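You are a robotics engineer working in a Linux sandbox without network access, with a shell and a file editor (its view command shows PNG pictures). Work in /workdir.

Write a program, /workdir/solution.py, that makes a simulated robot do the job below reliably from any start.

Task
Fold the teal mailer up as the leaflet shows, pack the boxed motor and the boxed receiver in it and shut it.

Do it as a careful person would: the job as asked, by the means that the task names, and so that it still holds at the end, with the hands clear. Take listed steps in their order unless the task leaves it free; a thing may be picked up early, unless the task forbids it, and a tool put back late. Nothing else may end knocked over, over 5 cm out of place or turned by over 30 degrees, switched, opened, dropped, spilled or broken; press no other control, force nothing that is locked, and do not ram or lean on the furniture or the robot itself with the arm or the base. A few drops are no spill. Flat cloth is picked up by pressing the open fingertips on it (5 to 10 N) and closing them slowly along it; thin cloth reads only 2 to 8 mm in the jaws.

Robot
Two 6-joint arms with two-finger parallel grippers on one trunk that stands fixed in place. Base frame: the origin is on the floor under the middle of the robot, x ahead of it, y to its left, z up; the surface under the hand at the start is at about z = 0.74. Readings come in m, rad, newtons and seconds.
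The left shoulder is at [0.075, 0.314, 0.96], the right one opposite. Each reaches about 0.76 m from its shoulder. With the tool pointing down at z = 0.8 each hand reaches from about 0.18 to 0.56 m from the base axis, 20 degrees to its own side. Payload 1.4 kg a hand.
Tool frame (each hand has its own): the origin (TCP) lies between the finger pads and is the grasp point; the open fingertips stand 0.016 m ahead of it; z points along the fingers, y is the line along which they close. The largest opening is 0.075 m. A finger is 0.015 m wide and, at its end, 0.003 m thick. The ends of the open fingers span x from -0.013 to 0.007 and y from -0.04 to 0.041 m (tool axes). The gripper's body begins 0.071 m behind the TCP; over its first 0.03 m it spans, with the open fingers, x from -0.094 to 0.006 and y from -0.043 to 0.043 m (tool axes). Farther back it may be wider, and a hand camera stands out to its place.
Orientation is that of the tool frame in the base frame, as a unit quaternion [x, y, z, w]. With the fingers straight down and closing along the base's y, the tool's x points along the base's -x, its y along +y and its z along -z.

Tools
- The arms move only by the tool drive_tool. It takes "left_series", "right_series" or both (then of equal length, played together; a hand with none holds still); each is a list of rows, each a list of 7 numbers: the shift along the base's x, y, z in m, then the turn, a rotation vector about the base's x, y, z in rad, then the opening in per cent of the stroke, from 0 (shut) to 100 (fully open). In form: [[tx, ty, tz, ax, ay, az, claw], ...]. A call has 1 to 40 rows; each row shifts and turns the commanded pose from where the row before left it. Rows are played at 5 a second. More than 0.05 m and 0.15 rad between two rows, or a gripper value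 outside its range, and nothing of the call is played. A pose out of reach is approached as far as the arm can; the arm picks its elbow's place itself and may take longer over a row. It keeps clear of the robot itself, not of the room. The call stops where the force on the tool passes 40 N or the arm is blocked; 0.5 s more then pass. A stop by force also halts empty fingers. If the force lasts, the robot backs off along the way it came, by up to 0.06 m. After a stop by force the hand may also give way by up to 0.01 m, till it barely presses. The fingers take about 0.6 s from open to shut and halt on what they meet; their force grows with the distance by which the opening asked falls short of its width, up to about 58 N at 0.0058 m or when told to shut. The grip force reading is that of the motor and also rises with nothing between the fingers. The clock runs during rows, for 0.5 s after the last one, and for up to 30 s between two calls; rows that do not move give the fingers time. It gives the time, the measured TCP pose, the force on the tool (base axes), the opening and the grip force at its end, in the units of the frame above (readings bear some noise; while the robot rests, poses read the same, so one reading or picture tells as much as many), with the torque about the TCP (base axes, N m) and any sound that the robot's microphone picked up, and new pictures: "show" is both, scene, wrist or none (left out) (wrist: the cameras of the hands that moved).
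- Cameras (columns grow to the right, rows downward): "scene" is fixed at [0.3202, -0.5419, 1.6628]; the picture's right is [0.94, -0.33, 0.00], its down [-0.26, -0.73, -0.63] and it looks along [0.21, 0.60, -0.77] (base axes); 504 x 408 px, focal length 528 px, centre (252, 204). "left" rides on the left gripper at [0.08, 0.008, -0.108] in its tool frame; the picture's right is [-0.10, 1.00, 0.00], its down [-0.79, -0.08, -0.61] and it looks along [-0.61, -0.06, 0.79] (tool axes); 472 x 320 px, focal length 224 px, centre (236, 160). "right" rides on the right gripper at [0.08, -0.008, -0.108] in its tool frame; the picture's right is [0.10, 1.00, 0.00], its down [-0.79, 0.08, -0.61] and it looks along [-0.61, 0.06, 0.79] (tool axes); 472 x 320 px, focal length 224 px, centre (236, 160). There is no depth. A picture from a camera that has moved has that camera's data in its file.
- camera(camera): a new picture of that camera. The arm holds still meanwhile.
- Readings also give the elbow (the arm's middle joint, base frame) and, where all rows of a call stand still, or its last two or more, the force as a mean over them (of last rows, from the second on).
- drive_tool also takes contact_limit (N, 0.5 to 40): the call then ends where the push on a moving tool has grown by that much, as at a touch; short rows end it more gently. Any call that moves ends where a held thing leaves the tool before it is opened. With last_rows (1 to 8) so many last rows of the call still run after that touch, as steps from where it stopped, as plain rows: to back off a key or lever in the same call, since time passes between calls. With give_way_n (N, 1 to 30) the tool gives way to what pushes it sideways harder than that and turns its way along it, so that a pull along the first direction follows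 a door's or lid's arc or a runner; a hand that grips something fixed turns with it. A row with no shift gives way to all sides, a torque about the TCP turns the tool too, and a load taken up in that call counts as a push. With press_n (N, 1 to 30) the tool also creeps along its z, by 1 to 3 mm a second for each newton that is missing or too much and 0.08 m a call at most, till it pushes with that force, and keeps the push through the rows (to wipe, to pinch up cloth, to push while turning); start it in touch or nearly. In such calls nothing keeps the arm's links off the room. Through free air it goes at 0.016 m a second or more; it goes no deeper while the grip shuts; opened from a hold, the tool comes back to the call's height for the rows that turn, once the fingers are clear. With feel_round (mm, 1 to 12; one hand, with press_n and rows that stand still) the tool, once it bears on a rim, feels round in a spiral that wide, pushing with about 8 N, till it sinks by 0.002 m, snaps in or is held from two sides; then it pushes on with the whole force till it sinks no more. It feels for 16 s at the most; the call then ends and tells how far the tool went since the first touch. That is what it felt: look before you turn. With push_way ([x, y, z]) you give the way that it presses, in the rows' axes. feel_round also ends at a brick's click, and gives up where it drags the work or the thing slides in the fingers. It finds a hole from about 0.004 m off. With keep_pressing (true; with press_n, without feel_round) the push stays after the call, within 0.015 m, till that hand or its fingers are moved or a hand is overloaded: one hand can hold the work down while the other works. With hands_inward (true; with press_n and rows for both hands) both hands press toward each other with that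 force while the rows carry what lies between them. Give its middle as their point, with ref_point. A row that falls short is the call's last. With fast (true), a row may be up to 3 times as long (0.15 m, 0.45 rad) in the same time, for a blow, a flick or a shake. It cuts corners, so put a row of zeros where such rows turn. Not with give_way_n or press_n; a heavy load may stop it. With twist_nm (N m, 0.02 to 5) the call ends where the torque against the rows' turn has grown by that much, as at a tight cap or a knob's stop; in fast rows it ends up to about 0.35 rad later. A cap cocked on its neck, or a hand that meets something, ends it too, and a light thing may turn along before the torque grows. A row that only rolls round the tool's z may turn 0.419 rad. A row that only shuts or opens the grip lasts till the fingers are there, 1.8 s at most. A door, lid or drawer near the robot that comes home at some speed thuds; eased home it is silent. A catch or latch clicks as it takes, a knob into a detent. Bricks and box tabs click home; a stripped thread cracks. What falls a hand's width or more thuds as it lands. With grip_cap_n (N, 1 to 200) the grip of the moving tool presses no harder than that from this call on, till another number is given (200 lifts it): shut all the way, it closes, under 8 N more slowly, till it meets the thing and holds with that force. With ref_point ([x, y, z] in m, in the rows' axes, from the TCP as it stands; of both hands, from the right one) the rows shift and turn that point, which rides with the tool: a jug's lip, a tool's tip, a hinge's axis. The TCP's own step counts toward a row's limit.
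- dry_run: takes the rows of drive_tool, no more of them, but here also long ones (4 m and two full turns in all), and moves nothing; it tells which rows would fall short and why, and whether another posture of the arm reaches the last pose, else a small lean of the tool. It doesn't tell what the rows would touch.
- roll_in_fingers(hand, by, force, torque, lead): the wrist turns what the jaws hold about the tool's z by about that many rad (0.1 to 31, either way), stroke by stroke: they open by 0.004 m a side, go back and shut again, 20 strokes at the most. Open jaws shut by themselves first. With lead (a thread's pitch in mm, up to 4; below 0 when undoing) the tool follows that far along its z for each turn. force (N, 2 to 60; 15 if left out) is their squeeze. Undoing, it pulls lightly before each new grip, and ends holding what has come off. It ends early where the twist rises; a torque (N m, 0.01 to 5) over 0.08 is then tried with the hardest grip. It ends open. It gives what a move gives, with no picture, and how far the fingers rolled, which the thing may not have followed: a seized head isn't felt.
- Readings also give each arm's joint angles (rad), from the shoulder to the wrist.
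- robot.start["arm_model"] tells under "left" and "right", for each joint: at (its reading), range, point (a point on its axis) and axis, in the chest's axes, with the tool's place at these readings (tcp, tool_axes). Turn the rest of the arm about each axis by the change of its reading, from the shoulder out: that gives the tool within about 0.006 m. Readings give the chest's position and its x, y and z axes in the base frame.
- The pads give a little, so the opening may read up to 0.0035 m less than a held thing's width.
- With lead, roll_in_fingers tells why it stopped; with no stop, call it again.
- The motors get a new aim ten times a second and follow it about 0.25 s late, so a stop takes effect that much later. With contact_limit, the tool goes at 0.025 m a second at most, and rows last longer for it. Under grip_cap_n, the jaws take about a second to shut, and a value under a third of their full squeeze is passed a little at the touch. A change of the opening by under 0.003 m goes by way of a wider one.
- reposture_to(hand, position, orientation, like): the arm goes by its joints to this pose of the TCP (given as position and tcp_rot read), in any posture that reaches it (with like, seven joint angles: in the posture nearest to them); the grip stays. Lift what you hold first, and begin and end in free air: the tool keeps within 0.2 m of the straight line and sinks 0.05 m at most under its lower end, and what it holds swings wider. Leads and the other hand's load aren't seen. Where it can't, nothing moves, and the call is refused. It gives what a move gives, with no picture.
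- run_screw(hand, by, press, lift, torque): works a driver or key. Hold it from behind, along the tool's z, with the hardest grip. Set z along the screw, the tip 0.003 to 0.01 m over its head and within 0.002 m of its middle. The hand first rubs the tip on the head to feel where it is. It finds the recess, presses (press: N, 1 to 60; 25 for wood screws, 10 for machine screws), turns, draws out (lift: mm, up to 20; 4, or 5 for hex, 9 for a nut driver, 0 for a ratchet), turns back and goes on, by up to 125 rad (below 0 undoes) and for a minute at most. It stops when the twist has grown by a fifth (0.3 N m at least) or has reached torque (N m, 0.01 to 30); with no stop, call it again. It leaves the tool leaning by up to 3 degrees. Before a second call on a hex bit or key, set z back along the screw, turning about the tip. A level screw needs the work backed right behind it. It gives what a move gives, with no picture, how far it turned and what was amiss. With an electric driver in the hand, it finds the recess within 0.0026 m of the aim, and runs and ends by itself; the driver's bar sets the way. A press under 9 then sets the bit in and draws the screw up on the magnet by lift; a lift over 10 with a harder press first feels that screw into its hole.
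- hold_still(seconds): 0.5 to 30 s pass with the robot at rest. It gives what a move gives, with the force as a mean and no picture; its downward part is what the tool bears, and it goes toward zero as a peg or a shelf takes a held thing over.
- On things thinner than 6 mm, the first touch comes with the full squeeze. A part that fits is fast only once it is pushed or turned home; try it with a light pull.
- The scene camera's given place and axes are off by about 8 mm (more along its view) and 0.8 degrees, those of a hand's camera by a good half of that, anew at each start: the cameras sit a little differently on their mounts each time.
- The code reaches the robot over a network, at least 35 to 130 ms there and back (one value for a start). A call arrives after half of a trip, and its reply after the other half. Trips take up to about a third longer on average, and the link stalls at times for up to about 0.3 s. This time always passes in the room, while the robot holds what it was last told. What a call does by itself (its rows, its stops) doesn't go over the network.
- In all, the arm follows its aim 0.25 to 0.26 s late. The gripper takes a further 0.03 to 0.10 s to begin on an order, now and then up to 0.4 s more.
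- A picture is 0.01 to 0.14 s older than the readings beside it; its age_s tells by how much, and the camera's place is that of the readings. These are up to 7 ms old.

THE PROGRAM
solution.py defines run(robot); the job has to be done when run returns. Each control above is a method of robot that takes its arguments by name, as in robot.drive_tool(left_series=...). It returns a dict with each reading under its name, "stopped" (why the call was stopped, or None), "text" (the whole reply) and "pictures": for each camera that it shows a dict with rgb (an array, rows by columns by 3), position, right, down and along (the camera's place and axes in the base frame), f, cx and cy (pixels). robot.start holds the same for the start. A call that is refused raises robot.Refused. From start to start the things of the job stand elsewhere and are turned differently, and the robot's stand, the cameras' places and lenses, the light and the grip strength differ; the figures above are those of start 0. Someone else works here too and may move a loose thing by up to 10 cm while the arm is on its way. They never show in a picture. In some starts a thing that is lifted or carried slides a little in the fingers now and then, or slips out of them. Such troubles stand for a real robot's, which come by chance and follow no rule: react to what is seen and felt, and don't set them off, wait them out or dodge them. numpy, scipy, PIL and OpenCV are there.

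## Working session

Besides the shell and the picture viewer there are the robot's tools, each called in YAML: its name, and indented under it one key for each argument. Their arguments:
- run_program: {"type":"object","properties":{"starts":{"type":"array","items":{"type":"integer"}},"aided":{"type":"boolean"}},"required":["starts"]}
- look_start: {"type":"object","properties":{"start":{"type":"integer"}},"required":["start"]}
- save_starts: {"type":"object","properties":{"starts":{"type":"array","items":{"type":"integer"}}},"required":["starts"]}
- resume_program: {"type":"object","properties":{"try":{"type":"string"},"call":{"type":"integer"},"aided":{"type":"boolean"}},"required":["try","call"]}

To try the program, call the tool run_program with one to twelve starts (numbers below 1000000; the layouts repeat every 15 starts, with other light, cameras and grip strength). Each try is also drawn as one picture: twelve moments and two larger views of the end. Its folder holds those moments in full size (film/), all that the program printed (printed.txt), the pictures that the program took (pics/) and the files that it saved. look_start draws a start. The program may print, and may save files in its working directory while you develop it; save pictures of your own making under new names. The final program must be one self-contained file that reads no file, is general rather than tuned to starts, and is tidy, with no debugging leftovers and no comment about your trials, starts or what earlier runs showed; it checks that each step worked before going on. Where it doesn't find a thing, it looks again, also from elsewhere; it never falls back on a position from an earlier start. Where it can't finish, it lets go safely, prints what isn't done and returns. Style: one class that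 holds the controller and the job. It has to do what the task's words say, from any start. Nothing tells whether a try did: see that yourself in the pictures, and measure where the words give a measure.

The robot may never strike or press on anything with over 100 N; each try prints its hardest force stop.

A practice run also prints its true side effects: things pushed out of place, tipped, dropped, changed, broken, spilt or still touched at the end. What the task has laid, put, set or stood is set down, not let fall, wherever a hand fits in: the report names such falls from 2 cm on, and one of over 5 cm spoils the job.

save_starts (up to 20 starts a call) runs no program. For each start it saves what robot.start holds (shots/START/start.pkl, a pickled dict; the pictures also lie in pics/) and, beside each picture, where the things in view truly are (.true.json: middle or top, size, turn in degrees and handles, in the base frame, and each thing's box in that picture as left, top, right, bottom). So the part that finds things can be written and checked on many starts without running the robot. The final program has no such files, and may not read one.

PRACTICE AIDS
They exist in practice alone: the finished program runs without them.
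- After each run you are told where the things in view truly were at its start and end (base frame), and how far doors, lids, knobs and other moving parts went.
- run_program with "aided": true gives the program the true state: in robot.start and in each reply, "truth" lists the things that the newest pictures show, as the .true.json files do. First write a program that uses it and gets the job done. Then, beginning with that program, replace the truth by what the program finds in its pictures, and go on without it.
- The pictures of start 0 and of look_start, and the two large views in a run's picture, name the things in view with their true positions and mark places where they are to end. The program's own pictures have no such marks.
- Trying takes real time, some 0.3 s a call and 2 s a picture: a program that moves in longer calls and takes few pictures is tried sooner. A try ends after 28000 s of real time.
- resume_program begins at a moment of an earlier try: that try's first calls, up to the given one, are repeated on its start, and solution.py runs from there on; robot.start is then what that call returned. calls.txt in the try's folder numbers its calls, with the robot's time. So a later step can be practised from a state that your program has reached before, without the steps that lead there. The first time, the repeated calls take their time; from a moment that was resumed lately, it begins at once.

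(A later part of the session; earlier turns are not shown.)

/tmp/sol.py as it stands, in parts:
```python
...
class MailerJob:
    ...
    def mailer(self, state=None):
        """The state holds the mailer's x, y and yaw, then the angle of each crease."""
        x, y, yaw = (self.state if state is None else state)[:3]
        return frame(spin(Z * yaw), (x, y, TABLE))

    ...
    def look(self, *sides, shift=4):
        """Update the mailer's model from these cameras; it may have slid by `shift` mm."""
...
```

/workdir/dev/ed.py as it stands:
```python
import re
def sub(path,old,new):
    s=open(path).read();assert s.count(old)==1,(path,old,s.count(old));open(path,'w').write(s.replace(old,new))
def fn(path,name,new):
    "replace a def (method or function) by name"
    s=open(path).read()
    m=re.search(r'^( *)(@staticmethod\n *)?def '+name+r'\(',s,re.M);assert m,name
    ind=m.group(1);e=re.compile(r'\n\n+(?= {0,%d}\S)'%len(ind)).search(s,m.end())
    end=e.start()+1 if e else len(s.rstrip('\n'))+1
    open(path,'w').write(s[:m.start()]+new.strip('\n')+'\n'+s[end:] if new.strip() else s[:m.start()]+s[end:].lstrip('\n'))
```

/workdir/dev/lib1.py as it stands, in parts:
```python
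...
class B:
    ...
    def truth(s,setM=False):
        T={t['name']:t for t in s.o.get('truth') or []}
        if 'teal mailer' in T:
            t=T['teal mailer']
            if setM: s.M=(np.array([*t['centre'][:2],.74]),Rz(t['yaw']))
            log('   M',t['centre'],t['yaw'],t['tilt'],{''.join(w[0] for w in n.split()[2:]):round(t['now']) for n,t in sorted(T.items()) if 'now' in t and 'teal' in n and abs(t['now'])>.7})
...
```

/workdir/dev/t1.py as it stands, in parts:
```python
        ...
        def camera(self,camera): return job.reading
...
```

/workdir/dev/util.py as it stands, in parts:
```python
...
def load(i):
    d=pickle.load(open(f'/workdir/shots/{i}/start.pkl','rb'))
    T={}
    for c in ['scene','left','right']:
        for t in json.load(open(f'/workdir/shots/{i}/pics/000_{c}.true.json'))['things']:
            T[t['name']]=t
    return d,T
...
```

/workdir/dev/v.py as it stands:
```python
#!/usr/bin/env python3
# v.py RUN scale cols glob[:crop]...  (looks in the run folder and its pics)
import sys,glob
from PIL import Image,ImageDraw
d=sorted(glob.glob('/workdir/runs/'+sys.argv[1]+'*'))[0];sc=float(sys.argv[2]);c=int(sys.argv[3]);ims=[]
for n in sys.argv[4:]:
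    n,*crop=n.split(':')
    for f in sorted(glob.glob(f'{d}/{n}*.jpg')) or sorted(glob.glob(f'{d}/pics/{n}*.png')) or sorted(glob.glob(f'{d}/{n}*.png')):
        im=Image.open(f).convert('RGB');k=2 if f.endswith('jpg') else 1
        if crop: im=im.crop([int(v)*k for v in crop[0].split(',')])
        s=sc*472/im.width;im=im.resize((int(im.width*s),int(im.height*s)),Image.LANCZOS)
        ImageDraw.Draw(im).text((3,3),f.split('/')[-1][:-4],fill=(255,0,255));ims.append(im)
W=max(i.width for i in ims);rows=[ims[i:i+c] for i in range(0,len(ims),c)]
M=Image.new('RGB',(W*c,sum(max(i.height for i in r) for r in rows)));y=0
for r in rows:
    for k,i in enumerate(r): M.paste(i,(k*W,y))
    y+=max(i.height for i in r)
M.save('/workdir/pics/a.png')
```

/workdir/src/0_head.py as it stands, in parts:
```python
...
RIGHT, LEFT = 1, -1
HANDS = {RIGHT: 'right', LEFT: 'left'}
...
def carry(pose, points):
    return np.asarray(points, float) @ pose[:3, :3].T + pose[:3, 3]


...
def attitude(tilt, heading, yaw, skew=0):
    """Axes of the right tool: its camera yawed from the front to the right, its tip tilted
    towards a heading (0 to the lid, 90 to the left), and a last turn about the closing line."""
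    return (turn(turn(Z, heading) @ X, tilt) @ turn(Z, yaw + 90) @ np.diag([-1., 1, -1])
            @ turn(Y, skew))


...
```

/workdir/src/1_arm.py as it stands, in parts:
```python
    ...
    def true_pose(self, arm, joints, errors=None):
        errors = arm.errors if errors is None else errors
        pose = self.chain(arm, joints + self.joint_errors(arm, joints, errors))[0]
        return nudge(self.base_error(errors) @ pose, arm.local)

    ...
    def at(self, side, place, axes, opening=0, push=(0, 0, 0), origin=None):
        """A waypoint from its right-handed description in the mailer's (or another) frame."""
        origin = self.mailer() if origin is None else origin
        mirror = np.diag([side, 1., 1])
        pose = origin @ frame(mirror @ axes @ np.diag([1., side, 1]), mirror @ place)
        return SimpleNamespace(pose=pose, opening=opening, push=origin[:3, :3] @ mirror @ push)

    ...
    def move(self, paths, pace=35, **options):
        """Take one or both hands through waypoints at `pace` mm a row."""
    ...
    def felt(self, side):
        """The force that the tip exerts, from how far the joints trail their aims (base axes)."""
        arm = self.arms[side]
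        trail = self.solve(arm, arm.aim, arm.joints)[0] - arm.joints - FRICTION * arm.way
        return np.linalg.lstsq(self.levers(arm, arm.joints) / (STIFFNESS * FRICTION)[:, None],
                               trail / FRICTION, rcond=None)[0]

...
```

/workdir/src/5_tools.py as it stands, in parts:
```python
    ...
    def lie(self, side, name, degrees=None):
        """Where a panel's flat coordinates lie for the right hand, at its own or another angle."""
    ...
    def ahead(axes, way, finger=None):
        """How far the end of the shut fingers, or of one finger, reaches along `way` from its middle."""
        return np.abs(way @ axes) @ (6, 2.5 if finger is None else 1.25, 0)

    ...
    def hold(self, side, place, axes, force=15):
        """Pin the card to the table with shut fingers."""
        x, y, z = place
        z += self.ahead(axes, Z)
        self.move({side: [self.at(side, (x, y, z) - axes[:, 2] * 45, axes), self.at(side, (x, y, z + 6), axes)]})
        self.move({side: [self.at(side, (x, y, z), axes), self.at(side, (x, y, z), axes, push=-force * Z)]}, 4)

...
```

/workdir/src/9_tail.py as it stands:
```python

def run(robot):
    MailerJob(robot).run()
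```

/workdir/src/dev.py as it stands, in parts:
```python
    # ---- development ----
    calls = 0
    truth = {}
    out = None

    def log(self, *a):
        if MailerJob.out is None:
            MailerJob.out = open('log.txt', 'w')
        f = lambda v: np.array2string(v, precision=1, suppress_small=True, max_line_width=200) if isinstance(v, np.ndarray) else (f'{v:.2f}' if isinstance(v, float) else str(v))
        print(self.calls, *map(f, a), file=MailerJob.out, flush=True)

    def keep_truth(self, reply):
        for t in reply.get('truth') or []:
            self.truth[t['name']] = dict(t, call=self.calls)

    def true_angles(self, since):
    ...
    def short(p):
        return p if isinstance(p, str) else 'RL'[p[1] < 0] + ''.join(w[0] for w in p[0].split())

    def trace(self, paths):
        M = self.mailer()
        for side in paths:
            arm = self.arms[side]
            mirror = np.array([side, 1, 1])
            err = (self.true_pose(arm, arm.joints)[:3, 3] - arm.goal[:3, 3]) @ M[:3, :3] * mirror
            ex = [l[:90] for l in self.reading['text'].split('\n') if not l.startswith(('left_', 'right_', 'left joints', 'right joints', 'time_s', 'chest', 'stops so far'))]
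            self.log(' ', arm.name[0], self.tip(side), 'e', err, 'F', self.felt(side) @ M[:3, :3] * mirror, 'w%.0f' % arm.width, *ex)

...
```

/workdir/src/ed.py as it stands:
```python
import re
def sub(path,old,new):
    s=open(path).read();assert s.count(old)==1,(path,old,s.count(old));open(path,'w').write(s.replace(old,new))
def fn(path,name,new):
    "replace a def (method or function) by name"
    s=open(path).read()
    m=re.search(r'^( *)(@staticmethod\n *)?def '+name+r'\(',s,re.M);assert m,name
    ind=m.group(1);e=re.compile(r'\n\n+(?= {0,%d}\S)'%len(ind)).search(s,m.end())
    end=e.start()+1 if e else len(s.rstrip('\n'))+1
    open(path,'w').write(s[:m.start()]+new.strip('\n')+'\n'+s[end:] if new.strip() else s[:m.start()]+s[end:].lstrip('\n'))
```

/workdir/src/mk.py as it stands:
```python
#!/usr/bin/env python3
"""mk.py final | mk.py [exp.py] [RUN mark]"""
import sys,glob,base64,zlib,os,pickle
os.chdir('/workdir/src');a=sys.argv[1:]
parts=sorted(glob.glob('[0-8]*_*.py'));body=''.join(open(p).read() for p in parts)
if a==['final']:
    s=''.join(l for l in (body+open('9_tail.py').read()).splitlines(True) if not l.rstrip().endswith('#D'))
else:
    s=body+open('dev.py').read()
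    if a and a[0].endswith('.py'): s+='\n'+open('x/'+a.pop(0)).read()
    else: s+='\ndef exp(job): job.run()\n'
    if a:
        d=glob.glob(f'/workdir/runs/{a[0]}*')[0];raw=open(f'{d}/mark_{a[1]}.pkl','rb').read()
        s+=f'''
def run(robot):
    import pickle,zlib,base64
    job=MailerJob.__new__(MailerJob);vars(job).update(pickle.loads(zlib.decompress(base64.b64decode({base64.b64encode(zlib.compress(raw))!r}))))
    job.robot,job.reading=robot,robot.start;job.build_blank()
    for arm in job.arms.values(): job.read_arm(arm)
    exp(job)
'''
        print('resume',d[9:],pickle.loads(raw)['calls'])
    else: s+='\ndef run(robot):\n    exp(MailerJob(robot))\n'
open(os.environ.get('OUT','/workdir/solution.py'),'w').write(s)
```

View /workdir/pics/a.png

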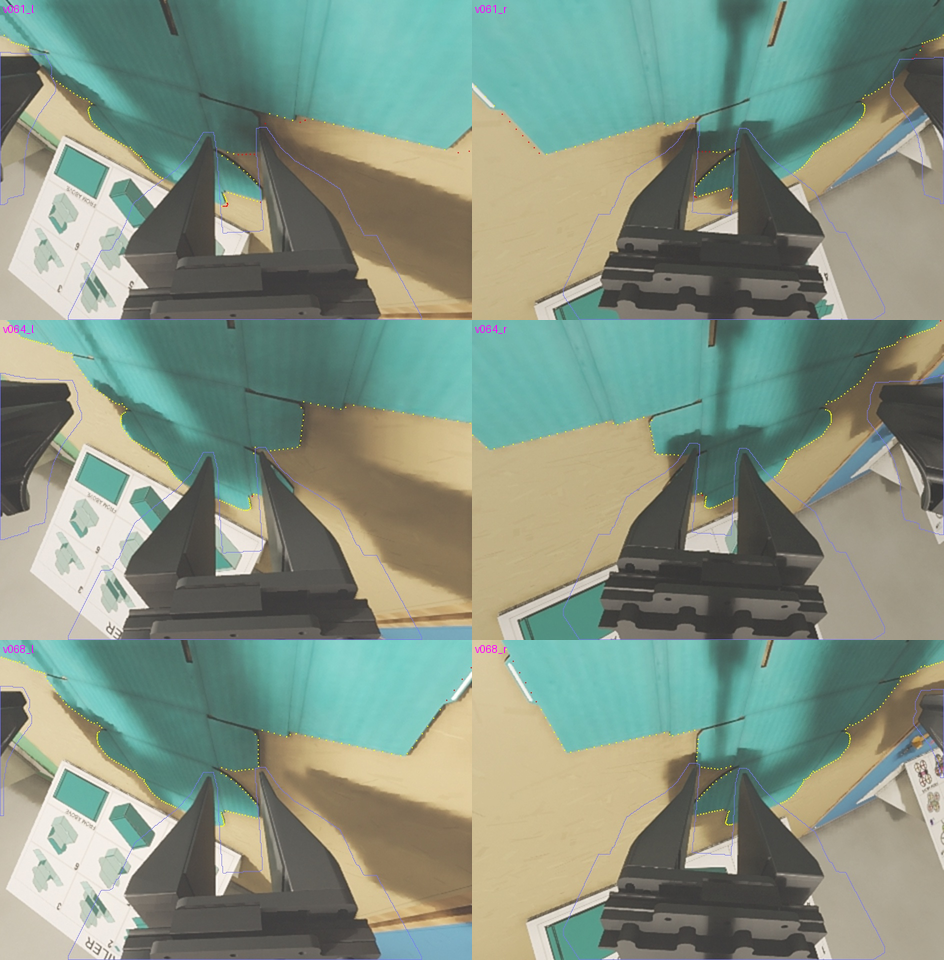

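```bash
cd /workdir; ls -lt dev/e*.py; cat dev/e5.py | head -70; for r in 008 009 010 011 012; do echo == $r; head -c 1500 runs/$r*/printed.txt; done
```

```text
-rw-r--r-- 1 agent agent  581 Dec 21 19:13 dev/ed.py
-rw-r--r-- 1 agent agent  717 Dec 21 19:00 dev/e7.py
-rw-r--r-- 1 agent agent  993 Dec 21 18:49 dev/e6.py
-rw-r--r-- 1 agent agent  641 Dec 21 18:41 dev/e5.py
-rw-r--r-- 1 agent agent  525 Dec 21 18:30 dev/e4.py
-rw-r--r-- 1 agent agent  405 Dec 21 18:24 dev/e3.py
-rw-r--r-- 1 agent agent  617 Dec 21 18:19 dev/e2.py
-rw-r--r-- 1 agent agent 1079 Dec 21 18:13 dev/e1.py
def run(robot):
    b=B(robot);W=b.W
    b.M=(np.array([.457,-.037,.74]),Rz(-95))
    D=Rz(90)@DOWN   # camera towards the front wall
    RR=Ry(50)@D
    def arc(a,r=45,R=RR): 
        t=np.radians(a);return W([82+r*np.cos(t),10,4+r*np.sin(t)],R,0)
    b.go('off',right=[W([215,20,90],RR,40),W([180,10,30],RR,0)],v=.01,show='wrist')
    for a1 in (70,90,110,130):
        RR=Ry(50)@D
        b.go('fold',right=[arc(a) for a in range(30,a1+1,10)],v=.008,show='wrist')
        b.go('back',right=[arc(a) for a in range(a1,29,-10)]+[arc(25,80)],v=.008,show='wrist')
    b.o=robot.hold_still(seconds=20);b.go('wait',right=arc(25,80),show='both')
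== 008
== 009
== 010
== 011
== 012
```

```bash
cd /workdir; cat dev/e4.py dev/e6.py dev/e7.py; ls runs/009*; for r in 008 011; do echo == $r; head -c 2500 runs/$r*/log.txt; done
```

```text
def run(robot):
    b=B(robot);W=b.W
    b.M=(np.array([.457,-.039,.74]),Rz(-96))
    D=Rz(90)@DOWN   # camera towards the front wall
    o=(0,-.015,.016)
    RR=Ry(40)@D
    b.cmd['right']=W([178,20,50],RR,40,o)[:2]
    for x,z in ((165,62),(150,72),(130,82),(110,85),(90,80)):
        b.go('lift',right=W([x,20,z],RR,40,o),v=.004,show='wrist')
    b.go('off',right=[W([150,20,80],RR,40,o),W([230,20,80],RR,40,o)],v=.01,show='both')
    b.o=robot.hold_still(seconds=10);b.go('wait',right=W([230,20,80],RR,40,o),show='both')
import pickle,time
def run(robot):
    t0=time.time()
    b=B(robot);W=b.W;rng=np.random.default_rng(int(b.M[0][0]*1e4))
    D=Rz(90)@DOWN
    data=[{k:v for k,v in b.o.items()}]
    def sample(h):
        sg=1 if h=='right' else -1
        while 1:
            p=[sg*rng.uniform(75,160),rng.uniform(-50,40),rng.uniform(35,110)]
            R=Ry(sg*rng.uniform(5,45))@Rx(rng.uniform(-5,30))@Rz(sg*rng.uniform(-15,45))@D
            w=W(p,R,[0,100,40][len(data)%3])
            q,e=b.arm[h].ik(w[0],w[1],[.3*1,.6,1.5,.8,1.57,0])
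            if e<1e-4 and (np.minimum(q-b.arm[h].rng[:,0],b.arm[h].rng[:,1]-q)>.15).all() and q[2]<2.5: return w
    b.go('up',left=([.3,.25,.95],DOWN,100),right=([.3,-.25,.95],DOWN,100),show='scene');data.append(dict(b.o))
    for i in range(15):
        b.go('c',left=sample('left'),right=sample('right'),v=.02,w=.1,show='wrist')
        data.append(dict(b.o,cmd=dict(b.cmd)))
    pickle.dump(data,open('calib.pkl','wb'));log('wall',time.time()-t0,b.o['time_s'])
import pickle
def run(robot):
    b=B(robot);c=robot.start['pictures']['scene'];al,ri,dn=[np.array(c[k]) for k in('along','right','down')]
    data=[];arm=b.arm['right'];q=np.array(b.o['right_joint angles'])[J]
    for x in (al,dn):
        R=tool(ri,x);p=np.array(c['position'])+al*.40+ri*.11
        q1,e=arm.ik(p,R,[0,.3,.5,-.5,1.57,0],200);log(q1,e)
        if __name__=='__main__': continue
        for g in (100,0):
            b.go('v',right=[(*arm.fk(q+(q1-q)*t),g) for t in np.linspace(.05,1,20)]+[(*arm.fk(q1),g,4)],show='scene');data.append(dict(b.o));q=q1
    pickle.dump(data,open('g.pkl','wb'))
if __name__=='__main__':
    class R: start=pickle.load(open('/workdir/shots/0/start.pkl','rb'))
    run(R)
calls.txt
film
film.png
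joints.txt
log.txt
pics
printed.txt
solution.py
== 008
   M [0.452, -0.034, 0.741] -96.0 0 {}
1 app t=3.0 l tip=[-30.8   4.1  22.7] err=[-0.7  3.8  7.6] rerr=[-0.1 -1.   0.1] F=[-1.1 -1.4  1.6] w=0.0 
1 app t=3.0 r tip=[198.3  19.4 123.3] err=[-1.6 -0.8  3.3] rerr=[ 0.3 -0.6  0.3] F=[ 0.1 -4.  -1.1] w=0.0301 
2 hold t=5.2 l tip=[-24.4   7.6   8.3] err=[ 5.1  7.3 33. ] rerr=[-1.9 -1.3 -0.5] F=[-4.2 -5.8 12.6] w=0.0 
3 app t=8.0 r tip=[203.6  22.7  19.1] err=[0.3 2.5 6.5] rerr=[-0.5 -0.7 -0. ] F=[-0.3  0.8  1.4] w=0.0301 
4 down t=9.3 r tip=[203.3  23.    4.4] err=[-0.1  2.8  5.8] rerr=[-0.4 -0.8 -0.1] F=[-0.6  0.5  1.1] w=0.0301 
5 push t=11.7 r tip=[190.1  19.4   3.1] err=[18.1 -0.6  2.6] rerr=[-2.9  0.1 -0.1] F=[ 4.6 -2.7  1.1] w=0.0306 
   M [0.456, -0.038, 0.741] -96.0 0 {}
6 lift t=13.1 r tip=[177.1  16.4   8.6] err=[ 5.6 -3.4 -6. ] rerr=[-0.9  0.8  0.3] F=[ 1.1 -1.7 -0.5] w=0.03 
   M [0.456, -0.038, 0.741] -96.0 0 {}
7 lift t=14.2 r tip=[175.6  15.1  15.4] err=[ 4.2 -4.6 -9.2] rerr=[-0.8  1.   0.2] F=[ 0.2 -1.4 -1. ] w=0.03 
   M [0.456, -0.038, 0.741] -96.0 0 {}
8 lift t=15.6 r tip=[174.7  16.5  29.1] err=[ 5.2 -3.3 -8.5] rerr=[-0.9  0.9  0.1] F=[ 0.4  0.5 -1.4] w=0.03 
   M [0.456, -0.038, 0.741] -96.0 0 {}
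9 lift t=17.2 r tip=[168.2  15.6  44.4] err=[ 4.7 -4.2 -8.2] rerr=[-0.9  1.  -0. ] F=[-0.1 -0.7 -1.8] w=0.03 
   M [0.456, -0.038, 0.741] -96.0 0 {}
10 off t=19.0 r tip=[213.7  22.4  57.3] err=[-1.7  2.4 -5.3] rerr=[-0.6  0.2 -0.1] F=[-1.1  0.5 -0.1] w=0.03 
   M [0.456, -0.038, 0.741] -96.0 0 {}
11 app t=20.5 r tip=[205.1  23.7  21.2] err=[0.5 3.5 5. ] rerr=[-0.5 -0.8  0.1] F=[0.1 0.6 1.6] w=0.03 
12 down t=21.9 r tip=[205.3  23.6   9.6] err=[0.7 3.4 7.4] rerr=[-0.5 -0.8  0.1] F=[-0.2  1.1  3. ] w=0.0299 
13 push t=24.3 r tip=[190.2  24.    8.8] err=[17.   3.8  4.8] rerr=[-3.1 -0.1 -0.6] F=[ 3.9 -1.3  3.6] w=0.0302 
   M [0.456, -0.039, 0.741] -96.0 0 {}
14 lift t=25.6 r tip=[190.2  23.8   9.9] err=[17.   3.6 -8.1] rerr=[-3.1 -0.1 -0.6] F=[ 3.3  1.2 -0.2] w=0.0303 
   M [0.456, -0.039, 0.741] -96.0 0 {}
15 lift t=26.8 r tip=[177.3  19.3  19.9] err=[ 4.6 -0.7 -8.3] rerr=[-1.   0.1  0.3] F=[ 0.5 -1.3 -0.5] w=0.0302 
   M [0.456, -0.039, 0.741] -96.0 0 {}
16 lift t=28.2 r tip=[175.7  15.6  33.1] err=[ 5.1 -4.2 -8.1] rerr=[-0.7  0.9 -0. ] F=[-0.   2.2 -2.8] w=0.0302 
   M [0.456, -0.039, 0.741] -96.0 0 {}
17 lift t=29.8 r tip=[168.9  16.8  47.8] err=[ 4.3 -3.  -8.4] rerr=[-0.6  0.9 -0. ] F=[-0.2 -0.4 -1.5] w=0.0302 
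   M [0.456, -0.039, 0.741] -96.0 0 {}
18 off t=31.5 r tip=[216.2  16.6  59. ] err=[-0.== 011
   M [0.457, -0.037, 0.741] -95.0 0 {'riw': 2, 'row': 3, 'rwt': 2}
1 push r tip=[158.   21.1  19.1] err=[-2.4  1.   3.6] F=[ 3.4 -3.5  5.6] w=0.0304 
   M [0.457, -0.037, 0.741] -95.0 0 {'riw': 5, 'row': 10, 'rwt': 6}
2 lift r tip=[128.3  13.2  60.4] err=[ -9.2  -1.7 -13.7] F=[ 1.2  4.7 -2.3] w=0.0305 
   M [0.457, -0.037, 0.741] -96.0 0 {'riw': 2, 'row': 38, 'rwt': 4}
3 lift r tip=[93.4 10.9 85.3] err=[ -8.1  -3.9 -14. ] F=[ 1.1  1.2 -1.9] w=0.0305 
   M [0.457, -0.037, 0.741] -96.0 0 {'row': 74, 'rwt': 2}
4 lift r tip=[56.5 10.  85.7] err=[ -1.4  -4.8 -17.1] F=[ 3.2 -0.6 -1.4] w=0.03 
   M [0.457, -0.037, 0.741] -96.0 0 {'riw': -17, 'row': 108, 'rwt': -12}
5 off r tip=[177.6  14.2  96. ] err=[-12.8  -5.5  -5.5] F=[-1.1 -1.3  0. ] w=0.0296 
   M [0.457, -0.037, 0.741] -96.0 0 {'riw': -5, 'row': 54}
6 wait r tip=[178.6  14.6  96.4] err=[-11.8  -5.1  -5.1] F=[-1.5 -2.8  0.8] w=0.0296 
   M [0.457, -0.038, 0.741] -96.0 0 {'riw': -5, 'row': 54}
```

```bash
cd /workdir; for r in 008 009 010; do echo == $r; sed -n '/^def run/,$p' runs/$r*/solution.py; grep -a -A1 "push\|lift" runs/$r*/log.txt | grep -av "^--" | sed 's/rerr=\[[^]]*\]//; s/w=0.*//; s/t=[0-9.]*//; s/M \[.*\] -9[0-9.]* 0//' | paste -sd' ' | sed 's/  */ /g; s/} /}\n/g' | cut -c1-150 | tail -n +9 | head -24; done
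```

```text
== 008
def run(robot):
    b=B(robot);W=b.W
    D=Rz(90)@DOWN   # camera towards the front wall
    RL=Rx(22)@Ry(-20)@D
    o=(0,-.015,.016)
    b.go('app',left=[W([-30,0,120],RL,0),W([-30,0,15],RL,0)],right=[W([215,20,120],D,40,o)])
    b.go('hold',left=W([-30,0,-25],RL,0),v=.005)
    for tilt in (10,25,40):
        RR=Ry(tilt)@D
        b.go('app',right=[W([218,20,30],RR,40,o),W([218,20,10],RR,40,o)],v=.01)
        b.go('down',right=W([218,20,-4],RR,40,o),v=.004)
        b.go('push',right=W([186,20,-2],RR,40,o),v=.004,show='wrist')
        for x,z in ((186,12),(186,22),(184,35),(178,50)):
            b.go('lift',right=W([x,20,z],RR,40,o),v=.004,show='wrist')
        b.go('off',right=W([230,20,60],RR,40,o),v=.01,show='wrist')
16 lift r tip=[175.7 15.6 33.1] err=[ 5.1 -4.2 -8.1] F=[-0. 2.2 -2.8] {}
17 lift r tip=[168.9 16.8 47.8] err=[ 4.3 -3. -8.4] F=[-0.2 -0.4 -1.5] {}
21 push r tip=[194.5 25.8 15.5] err=[19.7 5.5 8.1] F=[7.9 2.8 6.3] {}
22 lift r tip=[194. 25.7 16.2] err=[19. 5.4 -5. ] F=[6.2 4.1 1.8] {}
23 lift r tip=[193.6 24.9 21. ] err=[ 18.4 4.6 -10.1] F=[ 5.1 5. -2.2] {'riw': 1, 'row': 2, 'rwt': 1}
24 lift r tip=[192.2 24.3 31.5] err=[ 19. 4. -12.6] F=[ 5.3 0.4 -0.7] {'riw': 5, 'row': 3, 'rwt': 6}
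25 lift r tip=[186.5 24.6 47.2] err=[ 19.3 4.2 -11.9] F=[ 5.3 -0.1 -1. ] {'riw': 13, 'row': 3, 'rwt': 13}
== 009
def run(robot):
    b=B(robot);W=b.W
    b.M=(np.array([.457,-.039,.74]),Rz(-96))
    D=Rz(90)@DOWN   # camera towards the front wall
    o=(0,-.015,.016)
    RR=Ry(40)@D
    b.cmd['right']=W([178,20,50],RR,40,o)[:2]
    for x,z in ((165,62),(150,72),(130,82),(110,85),(90,80)):
        b.go('lift',right=W([x,20,z],RR,40,o),v=.004,show='wrist')
    b.go('off',right=[W([150,20,80],RR,40,o),W([230,20,80],RR,40,o)],v=.01,show='both')
    b.o=robot.hold_still(seconds=10);b.go('wait',right=W([230,20,80],RR,40,o),show='both')
== 010
def run(robot):
    b=B(robot);W=b.W
    D=Rz(90)@DOWN   # camera towards the front wall
    RL=Rx(22)@Ry(-20)@D
    b.go('app',left=[W([-30,0,120],RL,0),W([-30,0,15],RL,0)],right=[W([215,20,120],D,40)])
    b.go('hold',left=W([-35,-5,-25],RL,0),v=.005)
    for tilt,skew in ((20,15),(20,-15),(35,15),(35,-15),(50,15),(50,-15),(50,0),(65,15),(65,0),(65,-15)):
        RR=Ry(tilt)@D@Ry(skew)
        o=(-.007*np.sign(skew),-.015,.016)
        log('=====',tilt,skew)
        dz=tilt*.13-6
        b.go('down',right=[W([213,24,25],RR,40,o,),W([213,24,12],RR,40,o)+(3,),W([213,24,dz-2],RR,40,o)+(4,)],v=.02)
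        b.go('push',right=W([186,24,dz],RR,40,o),v=.004,show='wrist')
        b.go('lift',right=W([186,24,dz+28],RR,40,o),v=.004,show='wrist')
        b.go('off',right=W([220,24,30],RR,40,o),v=.02)
20 push r tip=[197.3 17.9 17.2] err=[19.5 0.6 4.2] F=[8.2 3.4 2.9] {'riw': 1, 'rwt': 1}
21 lift r tip=[196. 17.5 29.3] err=[ 17.8 0.2 -11.4] F=[ 5.7 2. -2. ] {'riw': 4, 'row': 3, 'rwt': 4}
24 push r tip=[198.8 35.5 22.3] err=[20.8 4.2 9.2] F=[10.5 -0.6 7.2] {'riw': 1}
25 lift r tip=[197.2 37.4 31.3] err=[18.7 6. -9.3] F=[ 6. 1.7 -1.5] {'riw': 2, 'row': 2, 'rwt': 3}
28 push r tip=[192.8 28.2 19.2] err=[16.3 3.9 7.4] F=[3.8 1.1 0.2] {'riw': 1, 'row': 2, 'rwt': 2}
29 lift r tip=[184.3 25.9 31.7] err=[ 7.8 1.7 -8.1] F=[ 0.5 0.6 -1.5] {'riw': 4, 'row': 8, 'rwt': 4}
32 push r tip=[184.7 15. 38. ] err=[ 3.2 -2.7 21.8] F=[ 1.4 4.9 -1.4] {'riw': 1}
33 lift r tip=[183.7 16.3 63.8] err=[ 2.2 -1.5 19.7] F=[ 2. 6.6 -2.9] {'riw': 1}
36 push r tip=[168. 20.4 36.6] err=[-12. -4.3 21.3] F=[ 1.2 3.1 -2. ] {'riw': 1}
37 lift r tip=[168.4 21.3 62.6] err=[-11.6 -3.4 19.3] F=[ 0.8 2.1 -2.1] {'riw': 1}
40 push r tip=[169. 29.4 43.3] err=[-12.7 -2.1 26.8] F=[ 1.6 2.1 -1.3] {'riw': 1}
41 lift r tip=[167.4 27. 67.6] err=[-14.2 -4.4 23.2] F=[ 1.2 2.4 -2.9] {'riw': 1}
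```

```bash
cd /workdir/src; cat >> dev.py <<'EOF'
    def peek(self, *sides):
        since = self.calls
        for side in sides:
            self.keep_truth(self.robot.camera(camera=HANDS.get(side, 'scene')))
            self.calls += 1
        t = self.truth.get('teal mailer', {})
        self.log('PEEK', np.array(t.get('middle', [0])) * 1e3, ' '.join(f'{self.short(p)}={a:.1f}' for p, a in self.true_angles(since).items() if abs(a) > .25))

EOF
cat > x/a.py <<'EOF'
def exp(self):
    R,L=RIGHT,LEFT
    sides=(R,L);name='back ear';outward=X
    for tilt,skew,y in ((40,-15,68),(40,15,70),(50,-15,68),(20,-15,68)):
        self.log('=====',tilt,skew)
        edge=(119,y,0)
        axes, opening = attitude(tilt, 85 if skew>0 else 90, -5 if skew>0 else 0, skew), 30
        lower = axes[:, 1] * -np.sign(axes[2, 1]) * (opening / 2 + 1.25)
        offset = outward * self.ahead(axes, outward, 1) + Z * self.ahead(axes, Z, 1) - lower
        def go(pace, *steps):
            self.move({side: [self.at(side, carry(self.lie(side, name, angle), edge) + offset + gap * outward
                                      + rise * Z, axes, opening, -inward * outward - down * Z)
                              for angle, gap, rise, inward, down in steps] for side in sides}, pace)
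        go(35, (0, 9, 30, 0, 0), (0, 9, 6, 0, 0))
        go(4, (0, 9, 0, 0, 0), (0, 9, 0, 0, 4))
        go(3, (0, 0, 0, 3, 4), (0, 0, 0, 8, 4),(0,0,0,7,2))
        self.peek(R)
        for down in (0,-1.5,-3,-4.5):
            go(3,(0,0,0,7,down));self.peek(R)
        go(8, (0, 0, 20, 0, 0), (0, 25, 30, 0, 0))
        self.look(R,L)
EOF
./mk.py a.py 016 cal2
cat > /workdir/dev/l.sh <<'EOF'
#!/bin/bash
# print the log of the newest (or given) run
d=$(ls -d /workdir/runs/${1:-}* | tail -1); echo $d; sed 's/  */ /g; s/\[ /[/g; s/ \]/]/g' $d/log.txt
EOF
chmod +x /workdir/dev/l.sh
```

```text
resume runs/016_start3 56
```

resume_program:
  try: "runs/016_start3"
  call: 56
  aided: true

```text
start 3: the program crashed; ended at 94 s after 33 calls; force stops 1, the hardest at 40 N; side effects: none; picture: runs/022_start3/film.png
truly, at the start (base frame, m): teal mailer middle [0.452, -0.034, 0.741], turned -96.0 degrees; boxed motor middle [0.39, 0.242, 0.75], turned 45.0 degrees; teal mailer inside top [0.456, -0.034, 0.743], turned -96.0 degrees; boxed receiver middle [0.404, -0.3, 0.748], turned 23.0 degrees; teal mailer right front ear middle [0.371, -0.125, 0.741], turned to -0.0 degrees (shut 90.0, open 0.0); teal mailer right inner wall middle [0.434, -0.208, 0.741], turned to -0.0 degrees (shut 90.0, open 0.0); teal mailer right wall top middle [0.437, -0.177, 0.741], turned to -0.0 degrees (shut 90.0, open 0.0); teal mailer right outer wall middle [0.441, -0.145, 0.741], turned to -0.0 degrees (shut 90.0, open 0.0); teal mailer left front ear middle [0.39, 0.072, 0.741], turned to -0.0 degrees (shut 90.0, open 0.0); teal mailer front wall middle [0.379, -0.026, 0.741], turned to 0.0 degrees (shut 90.0, open 0.0); teal mailer right back ear middle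 [0.513, -0.139, 0.741], turned to 0.0 degrees (shut 90.0, open 0.0); teal mailer left outer wall middle [0.462, 0.078, 0.741], turned to -0.0 degrees (shut 90.0, open 0.0); teal mailer left wall top middle [0.466, 0.11, 0.741], turned to -0.0 degrees (shut 90.0, open 0.0); teal mailer left inner wall middle [0.469, 0.14, 0.741], turned to -0.0 degrees (shut 90.0, open 0.0); teal mailer back wall middle [0.524, -0.041, 0.741], turned to -0.0 degrees (shut 90.0, open 0.0); teal mailer right lid wing middle [0.586, -0.14, 0.741], turned to 0.0 degrees (shut 90.0, open 0.0)
truly, at the end (base frame, m): teal mailer middle [0.408, -0.007, 0.742], turned -91.0 degrees; boxed motor middle [0.39, 0.242, 0.75], turned 45.0 degrees; teal mailer inside top [0.412, -0.007, 0.743], turned -91.0 degrees; boxed receiver middle [0.404, -0.3, 0.748], turned 23.0 degrees; teal mailer right back ear middle [0.478, -0.107, 0.742], turned to 0.0 degrees (shut 90.0, open 0.0); teal mailer left back ear middle [0.482, 0.091, 0.742], turned to 0.9 degrees (shut 90.0, open 0.0); teal mailer right outer wall middle [0.406, -0.119, 0.742], turned to 0.1 degrees (shut 90.0, open 0.0); teal mailer right wall top middle [0.406, -0.15, 0.742], turned to 0.1 degrees (shut 90.0, open 0.0); teal mailer left wall top middle [0.411, 0.137, 0.742], turned to -0.0 degrees (shut 90.0, open 0.0); teal mailer left outer wall middle [0.41, 0.105, 0.742], turned to 0.0 degrees (shut 90.0, open 0.0); teal mailer left inner wall middle [0.412, 0.168, 0.742], turned to -0.0 degrees (shut 90.0, open 0.0); teal mailer right inner wall middle [0.405, -0.181, 0.742], turned to 0.1 degrees (shut 90.0, open 0.0); teal mailer left lid wing middle [0.554, 0.083, 0.742], turned to 0.2 degrees (shut 90.0, open 0.0); teal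 mailer right lid wing middle [0.551, -0.102, 0.742], turned to 0.1 degrees (shut 90.0, open 0.0); teal mailer back wall middle [0.482, -0.008, 0.742], turned to -0.0 degrees (shut 90.0, open 0.0); teal mailer right front ear middle [0.335, -0.104, 0.742], turned to 0.1 degrees (shut 90.0, open 0.0)
truly, parts that move: teal mailer right front ear turns from 90 (shut) to 0 (open) degrees: -0 at the start, -0 to 0.1 on the way, 0.1 at the end; teal mailer right inner wall turns from 90 (shut) to 0 (open) degrees: -0 at the start, -0 to 0.1 on the way, 0.1 at the end; teal mailer right wall top turns from 90 (shut) to 0 (open) degrees: -0 at the start, -0 to 0.1 on the way, 0.1 at the end; teal mailer right outer wall turns from 90 (shut) to 0 (open) degrees: -0 at the start, -0 to 0.1 on the way, 0.1 at the end; teal mailer left front ear turns from 90 (shut) to 0 (open) degrees: -0 at the start, -0 to -0 on the way, 0 at the end; teal mailer front wall turns from 90 (shut) to 0 (open) degrees: 0 at the start, 0 to 0 on the way, 0 at the end; teal mailer right back ear turns from 90 (shut) to 0 (open) degrees: 0 at the start, 0 to 3.1 on the way, 0 at the end; teal mailer left outer wall turns from 90 (shut) to 0 (open) degrees: -0 at the start, -0 to 0.1 on the way, 0 at the end
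Traceback (most recent call last):
  File "solution.py", line 932, in run
    exp(job)
    ~~~^^^^^
  File "solution.py", line 920, in exp
    go(3, (0, 0, 0, 3, 4), (0, 0, 0, 8, 4),(0,0,0,7,2))
    ~~^^^^^^^^^^^^^^^^^^^^^^^^^^^^^^^^^^^^^^^^^^^^^^^^^
  File "solution.py", line 915, in go
    self.move({side: [self.at(side, carry(self.lie(side, name, angle), edge) + offset + gap * outward
    ~~~~~~~~~^^^^^^^^^^^^^^^^^^^^^^^^^^^^^^^^^^^^^^^^^^^^^^^^^^^^^^^^^^^^^^^^^^^^^^^^^^^^^^^^^^^^^^^^
  File "solution.py", line 293, in move
    raise Failed('an arm was stopped on its way')
<run_path>.Failed: an arm was stopped on its way
```

```bash
cd /workdir; dev/l.sh | grep -v " l \["
```

```text
/workdir/runs/022_start3
56 ===== 40 -15
57 r [117.6 67.4 19.2] e [0.1 -0.6 0.7] F [0.2 -0.4 0.] w31
58 r [118.9 66.8 11.7] e [1.4 -1.2 -0.8] F [-0.1 -0.2 -4.] w30
59 r [101. 63.3 14.2] e [-7.5 -4.8 1.7] F [-4.2 -0.1 0.2] w30
60 PEEK [0.] 
61 r [101.1 63.8 15.1] e [-7.5 -4.2 2.6] F [-4.3 0. 2.1] w30
62 PEEK [0.] 
63 r [80.8 62.5 25.9] e [-27.7 -5.5 13.4] F [1.5 -0.8 3.8] w30
64 PEEK [0.] 
65 r [75.6 65. 33.7] e [-33. -3. 21.2] F [1.3 -0.3 2.2] w30
66 PEEK [0.] 
67 r [72.2 67.3 36.9] e [-36.3 -0.7 24.4] F [2.2 -0.8 2.9] w30
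68 PEEK [0.] 
69 r [133.3 68.8 43.3] e [-0.2 0.8 0.8] F [0. -0. 0.] w30
71 LOOK [1, -1] 0.97/345 [400.1 -3.2] -90.0 d [-0.7 -3.2] 
71 ===== 40 15
72 r [115.6 68.1 16.1] e [-1.4 -3. -2.4] F [0.9 -0. 0.8] w30
73 r [115.8 70.9 10.9] e [-1.2 -0.2 -1.6] F [0.6 -0.2 -3.3] w30
74 r [103.6 71.6 12.7] e [-4.5 0.5 0.2] F [-5.7 -0.2 -1.6] w31
75 PEEK [0.] 
76 r [103.4 70.9 13.4] e [-4.7 -0.2 0.9] F [-5.7 -0.1 0.3] w31
77 PEEK [0.] 
78 r [103.3 70.2 13.7] e [-4.8 -0.9 1.2] F [-5.7 -0.1 1.8] w31
79 PEEK [0.] 
80 r [103.2 67.6 16.7] e [-4.9 -3.5 4.2] F [-6.1 0.7 2.5] w31
81 PEEK [0.] 
82 r [73.3 61.9 35.] e [-34.7 -9.1 22.5] F [0.6 1.7 2.4] w31
83 PEEK [0.] 
84 r [134. 71.2 42.5] e [0.9 0.1 0.] F [-0.4 -0.1 -0.6] w31
86 LOOK [1, -1] 0.99/354 [397.4 -7.1] -91.1 d [-2.7 -4.] 
86 ===== 50 -15
87 r [119.4 66.2 19.2] e [-0.1 -1.8 -1.2] F [0.3 -0.3 -0.] w31
88 r [119. 64.8 14.1] e [-0.6 -3.2 -0.3] F [0.2 0.1 -3.9] w30
89 r [111.6 63.4 16.1] e [1. -4.6 1.7] F [-8.6 1.4 -3.1] w30 stopped in row 6 (left hand): the force on the tool passed its limit at 40 N (the readings
```

```bash
cd /workdir; ls runs/022*/pics | head -30 | paste -sd' '; python3 -c "
import json
print([ (t['name'],{k:v for k,v in t.items() if k!='name'}) for t in json.load(open('shots/3/pics/000_scene.true.json'))['things'] if t['name'] in ('teal mailer','teal mailer back wall')])"; dev/v.py 022 .6 5 '0*right:180,100,280,180'
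```

```text
068_scene.json 068_scene.png 073_right.json 073_right.png 075_right.json 075_right.png 077_right.json 077_right.png 079_right.json 079_right.png 081_right.json 081_right.png 084_right.json 084_right.png 085_left.json 085_left.png 090_right.json 090_right.png 092_right.json 092_right.png 094_right.json 094_right.png 096_right.json 096_right.png 098_right.json 098_right.png 101_right.json 101_right.png 102_left.json 102_left.png
[('teal mailer', {'centre': [0.452, -0.034, 0.741], 'size': [0.166, 0.089, 0.003], 'yaw': -96.0, 'tilt': 0, 'foot_top_z': [0.74, 0.743], 'box': [198, 183, 259, 248]}), ('teal mailer back wall', {'centre': [0.524, -0.041, 0.741], 'moves': 'turns', 'axis': [-0.1, -1.0, 0.0], 'pivot': [0.496, -0.038, 0.741], 'now': -0.0, 'shut_open': [90.0, 0.0], 'box': [177, 177, 228, 234]})]
```

View /workdir/pics/a.png

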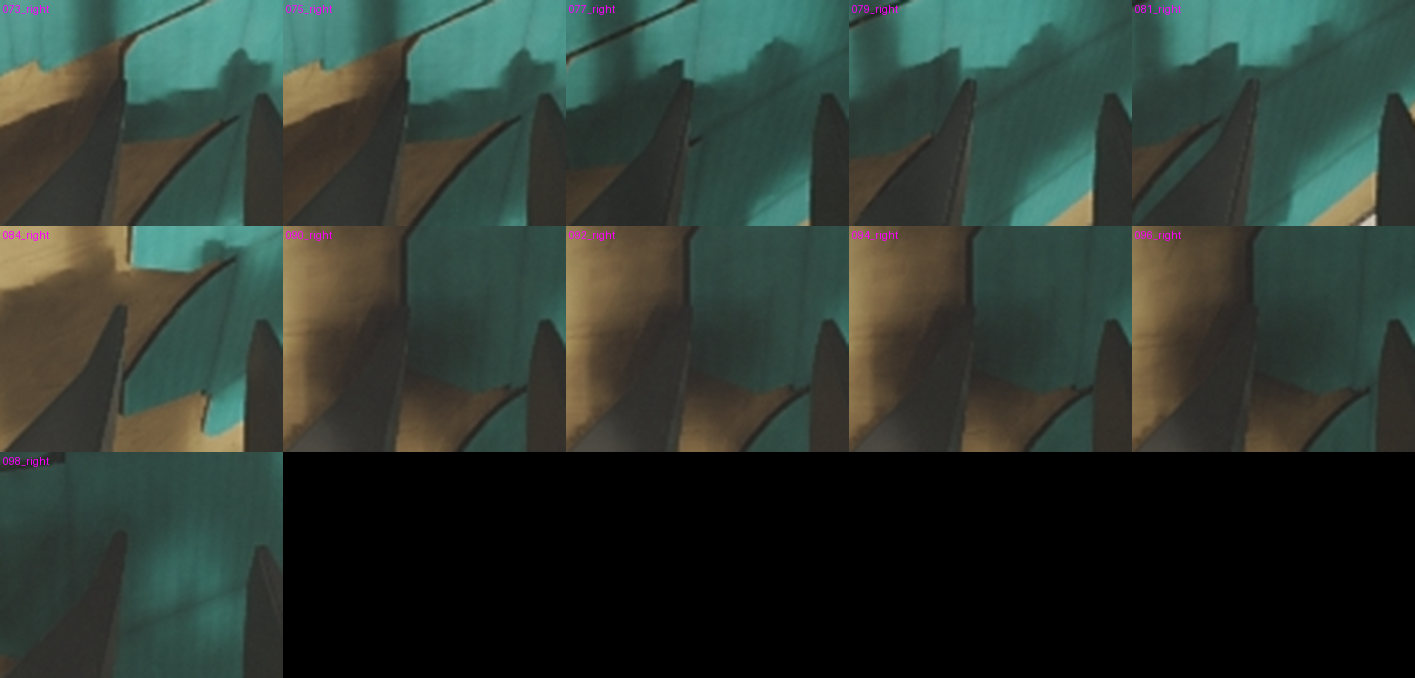

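```bash
cd /workdir/src; python3 - <<'EOF'
from ed import *
fn('dev.py','peek','''
    def peek(self, *sides):
        since = self.calls
        for side in sides:
            self.calls += 1
            self.keep_truth(self.robot.camera(camera=HANDS.get(side, 'scene')))
        t = self.truth.get('teal mailer', {})
        return ' '.join([str(t.get('centre')), str(t.get('yaw'))] + [f'{self.short(p)}={a:.1f}' for p, a in self.true_angles(since).items() if abs(a) > .45])
''')
sub('dev.py',"        M = self.mailer()\n        for side in paths:","        M = self.mailer()\n        for side in paths if self.verbose else ():")
sub('dev.py',"    calls = 0\n","    calls = 0\n    verbose = True\n")
EOF
cat > x/a.py <<'EOF'
def exp(self):
    R,L=RIGHT,LEFT
    name='back ear';outward=X
    self.hold(L,(10,25,3),attitude(35,60,20),18)
    self.verbose=False
    for n,(tilt,skew,push) in enumerate([(t,s,p) for p in (3,5.5) for t in (15,25,35) for s in (-25,-12,0,12)]):
        if n%4==0:
            self.move({R:[self.at(R,(130,50,50),attitude(20,70,10),30)]});self.look(R)
        edge=(119,66,0)
        axes, opening = attitude(tilt, 90, 0, skew), 30
        lower = axes[:, 1] * -np.sign(axes[2, 1]) * (opening / 2 + 1.25)
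        offset = outward * self.ahead(axes, outward, 1) + Z * self.ahead(axes, Z, 1) - lower
        def go(pace, *steps):
            self.move({R: [self.at(R, carry(self.lie(R, name, 0), edge) + offset + gap * outward
                                      + rise * Z, axes, opening, -inward * outward - down * Z)
                              for gap, rise, inward, down in steps]}, pace)
            arm=self.arms[R];e=(self.true_pose(arm, arm.joints)[:3, 3] - arm.goal[:3, 3]) @ self.mailer()[:3, :3]
            return np.r_[e[[0,2]],(self.felt(R)@self.mailer()[:3,:3])[[0,2]]]
        try:
            go(35, (10, 20, 0, 0), (6, 6, 0, 0))
            a=go(4, (6, 0, 0, 0), (6, 0, 0, 3))
            b=go(3, (0, 0, 2, 3), (0, 0, push+2, 3))
            c=go(3, (0, 0, push, 1), (0, 0, push, 0),(0,9,push,0))
            self.log(tilt,skew,push,a,b,c,self.peek(R))
            go(4, (0, 2, push/2, 0),(0,2,0,0), (10, 4, 0, 0),(10,10,0,0))
        except Failed as e:
            self.log(tilt,skew,push,e)
EOF
./mk.py a.py 016 cal2
```

```text
resume runs/016_start3 56
```

resume_program:
  try: "runs/016_start3"
  call: 56
  aided: true

```text
start 3: the program ran to its end; ended at 274 s after 158 calls; force stops 0; side effects: mb box is still touched; picture: runs/023_start3/film.png
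truly, at the start (base frame, m): teal mailer middle [0.452, -0.034, 0.741], turned -96.0 degrees; boxed motor middle [0.39, 0.242, 0.75], turned 45.0 degrees; teal mailer inside top [0.456, -0.034, 0.743], turned -96.0 degrees; boxed receiver middle [0.404, -0.3, 0.748], turned 23.0 degrees; teal mailer right front ear middle [0.371, -0.125, 0.741], turned to -0.0 degrees (shut 90.0, open 0.0); teal mailer right inner wall middle [0.434, -0.208, 0.741], turned to -0.0 degrees (shut 90.0, open 0.0); teal mailer right wall top middle [0.437, -0.177, 0.741], turned to -0.0 degrees (shut 90.0, open 0.0); teal mailer right outer wall middle [0.441, -0.145, 0.741], turned to -0.0 degrees (shut 90.0, open 0.0); teal mailer left front ear middle [0.39, 0.072, 0.741], turned to -0.0 degrees (shut 90.0, open 0.0); teal mailer front wall middle [0.379, -0.026, 0.741], turned to 0.0 degrees (shut 90.0, open 0.0); teal mailer right back ear middle [0.513, -0.139, 0.741], turned to 0.0 degrees (shut 90.0, open 0.0); teal mailer left outer wall middle [0.462, 0.078, 0.741], turned to -0.0 degrees (shut 90.0, open 0.0); teal mailer left wall top middle [0.466, 0.11, 0.741], turned to -0.0 degrees (shut 90.0, open 0.0); teal mailer left inner wall middle [0.469, 0.14, 0.741], turned to -0.0 degrees (shut 90.0, open 0.0); teal mailer back wall middle [0.524, -0.041, 0.741], turned to -0.0 degrees (shut 90.0, open 0.0); teal mailer right lid wing middle [0.586, -0.14, 0.741], turned to 0.0 degrees (shut 90.0, open 0.0)
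truly, at the end (base frame, m): teal mailer middle [0.409, 0.004, 0.741], turned -88.0 degrees; boxed motor middle [0.39, 0.242, 0.75], turned 45.0 degrees; teal mailer inside top [0.413, 0.004, 0.743], turned -88.0 degrees; boxed receiver middle [0.404, -0.3, 0.748], turned 23.0 degrees; teal mailer right back ear middle [0.484, -0.093, 0.741], turned to 0.0 degrees (shut 90.0, open 0.0); teal mailer back wall middle [0.483, 0.006, 0.741], turned to 0.0 degrees (shut 90.0, open 0.0); teal mailer right outer wall middle [0.413, -0.108, 0.742], turned to 0.0 degrees (shut 90.0, open 0.0); teal mailer right wall top middle [0.414, -0.14, 0.742], turned to -0.0 degrees (shut 90.0, open 0.0); teal mailer right inner wall middle [0.416, -0.171, 0.742], turned to -0.0 degrees (shut 90.0, open 0.0); teal mailer right lid wing middle [0.557, -0.083, 0.742], turned to 0.1 degrees (shut 90.0, open 0.0); teal mailer left back ear middle [0.477, 0.105, 0.742], turned to 0.1 degrees (shut 90.0, open 0.0); teal mailer left outer wall middle [0.406, 0.116, 0.742], turned to 0.4 degrees (shut 90.0, open 0.0); teal mailer front wall middle [0.337, 0.001, 0.742], turned to 0.1 degrees (shut 90.0, open 0.0); teal mailer lid middle [0.554, 0.009, 0.742], turned to -0.0 degrees (shut 90.0, open 0.0); teal mailer left front ear middle [0.335, 0.1, 0.742], turned to 0.0 degrees (shut 90.0, open 0.0); teal mailer left wall top middle [0.405, 0.148, 0.742], turned to -0.0 degrees (shut 90.0, open 0.0)
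truly, parts that move: teal mailer right front ear turns from 90 (shut) to 0 (open) degrees: -0 at the start, -0 to -0 on the way, -0 at the end; teal mailer right inner wall turns from 90 (shut) to 0 (open) degrees: -0 at the start, -0 to -0 on the way, -0 at the end; teal mailer right wall top turns from 90 (shut) to 0 (open) degrees: -0 at the start, -0 to -0 on the way, -0 at the end; teal mailer right outer wall turns from 90 (shut) to 0 (open) degrees: -0 at the start, -0 to -0 on the way, 0 at the end; teal mailer left front ear turns from 90 (shut) to 0 (open) degrees: -0 at the start, -0 to -0 on the way, 0 at the end; teal mailer front wall turns from 90 (shut) to 0 (open) degrees: 0 at the start, 0 to 0.1 on the way, 0.1 at the end; teal mailer right back ear turns from 90 (shut) to 0 (open) degrees: 0 at the start, 0 to 9.8 on the way, 0 at the end; teal mailer left outer wall turns from 90 (shut) to 0 (open) degrees: -0 at the start, -0 to 0.4 on the way, 0.4 at the end
```

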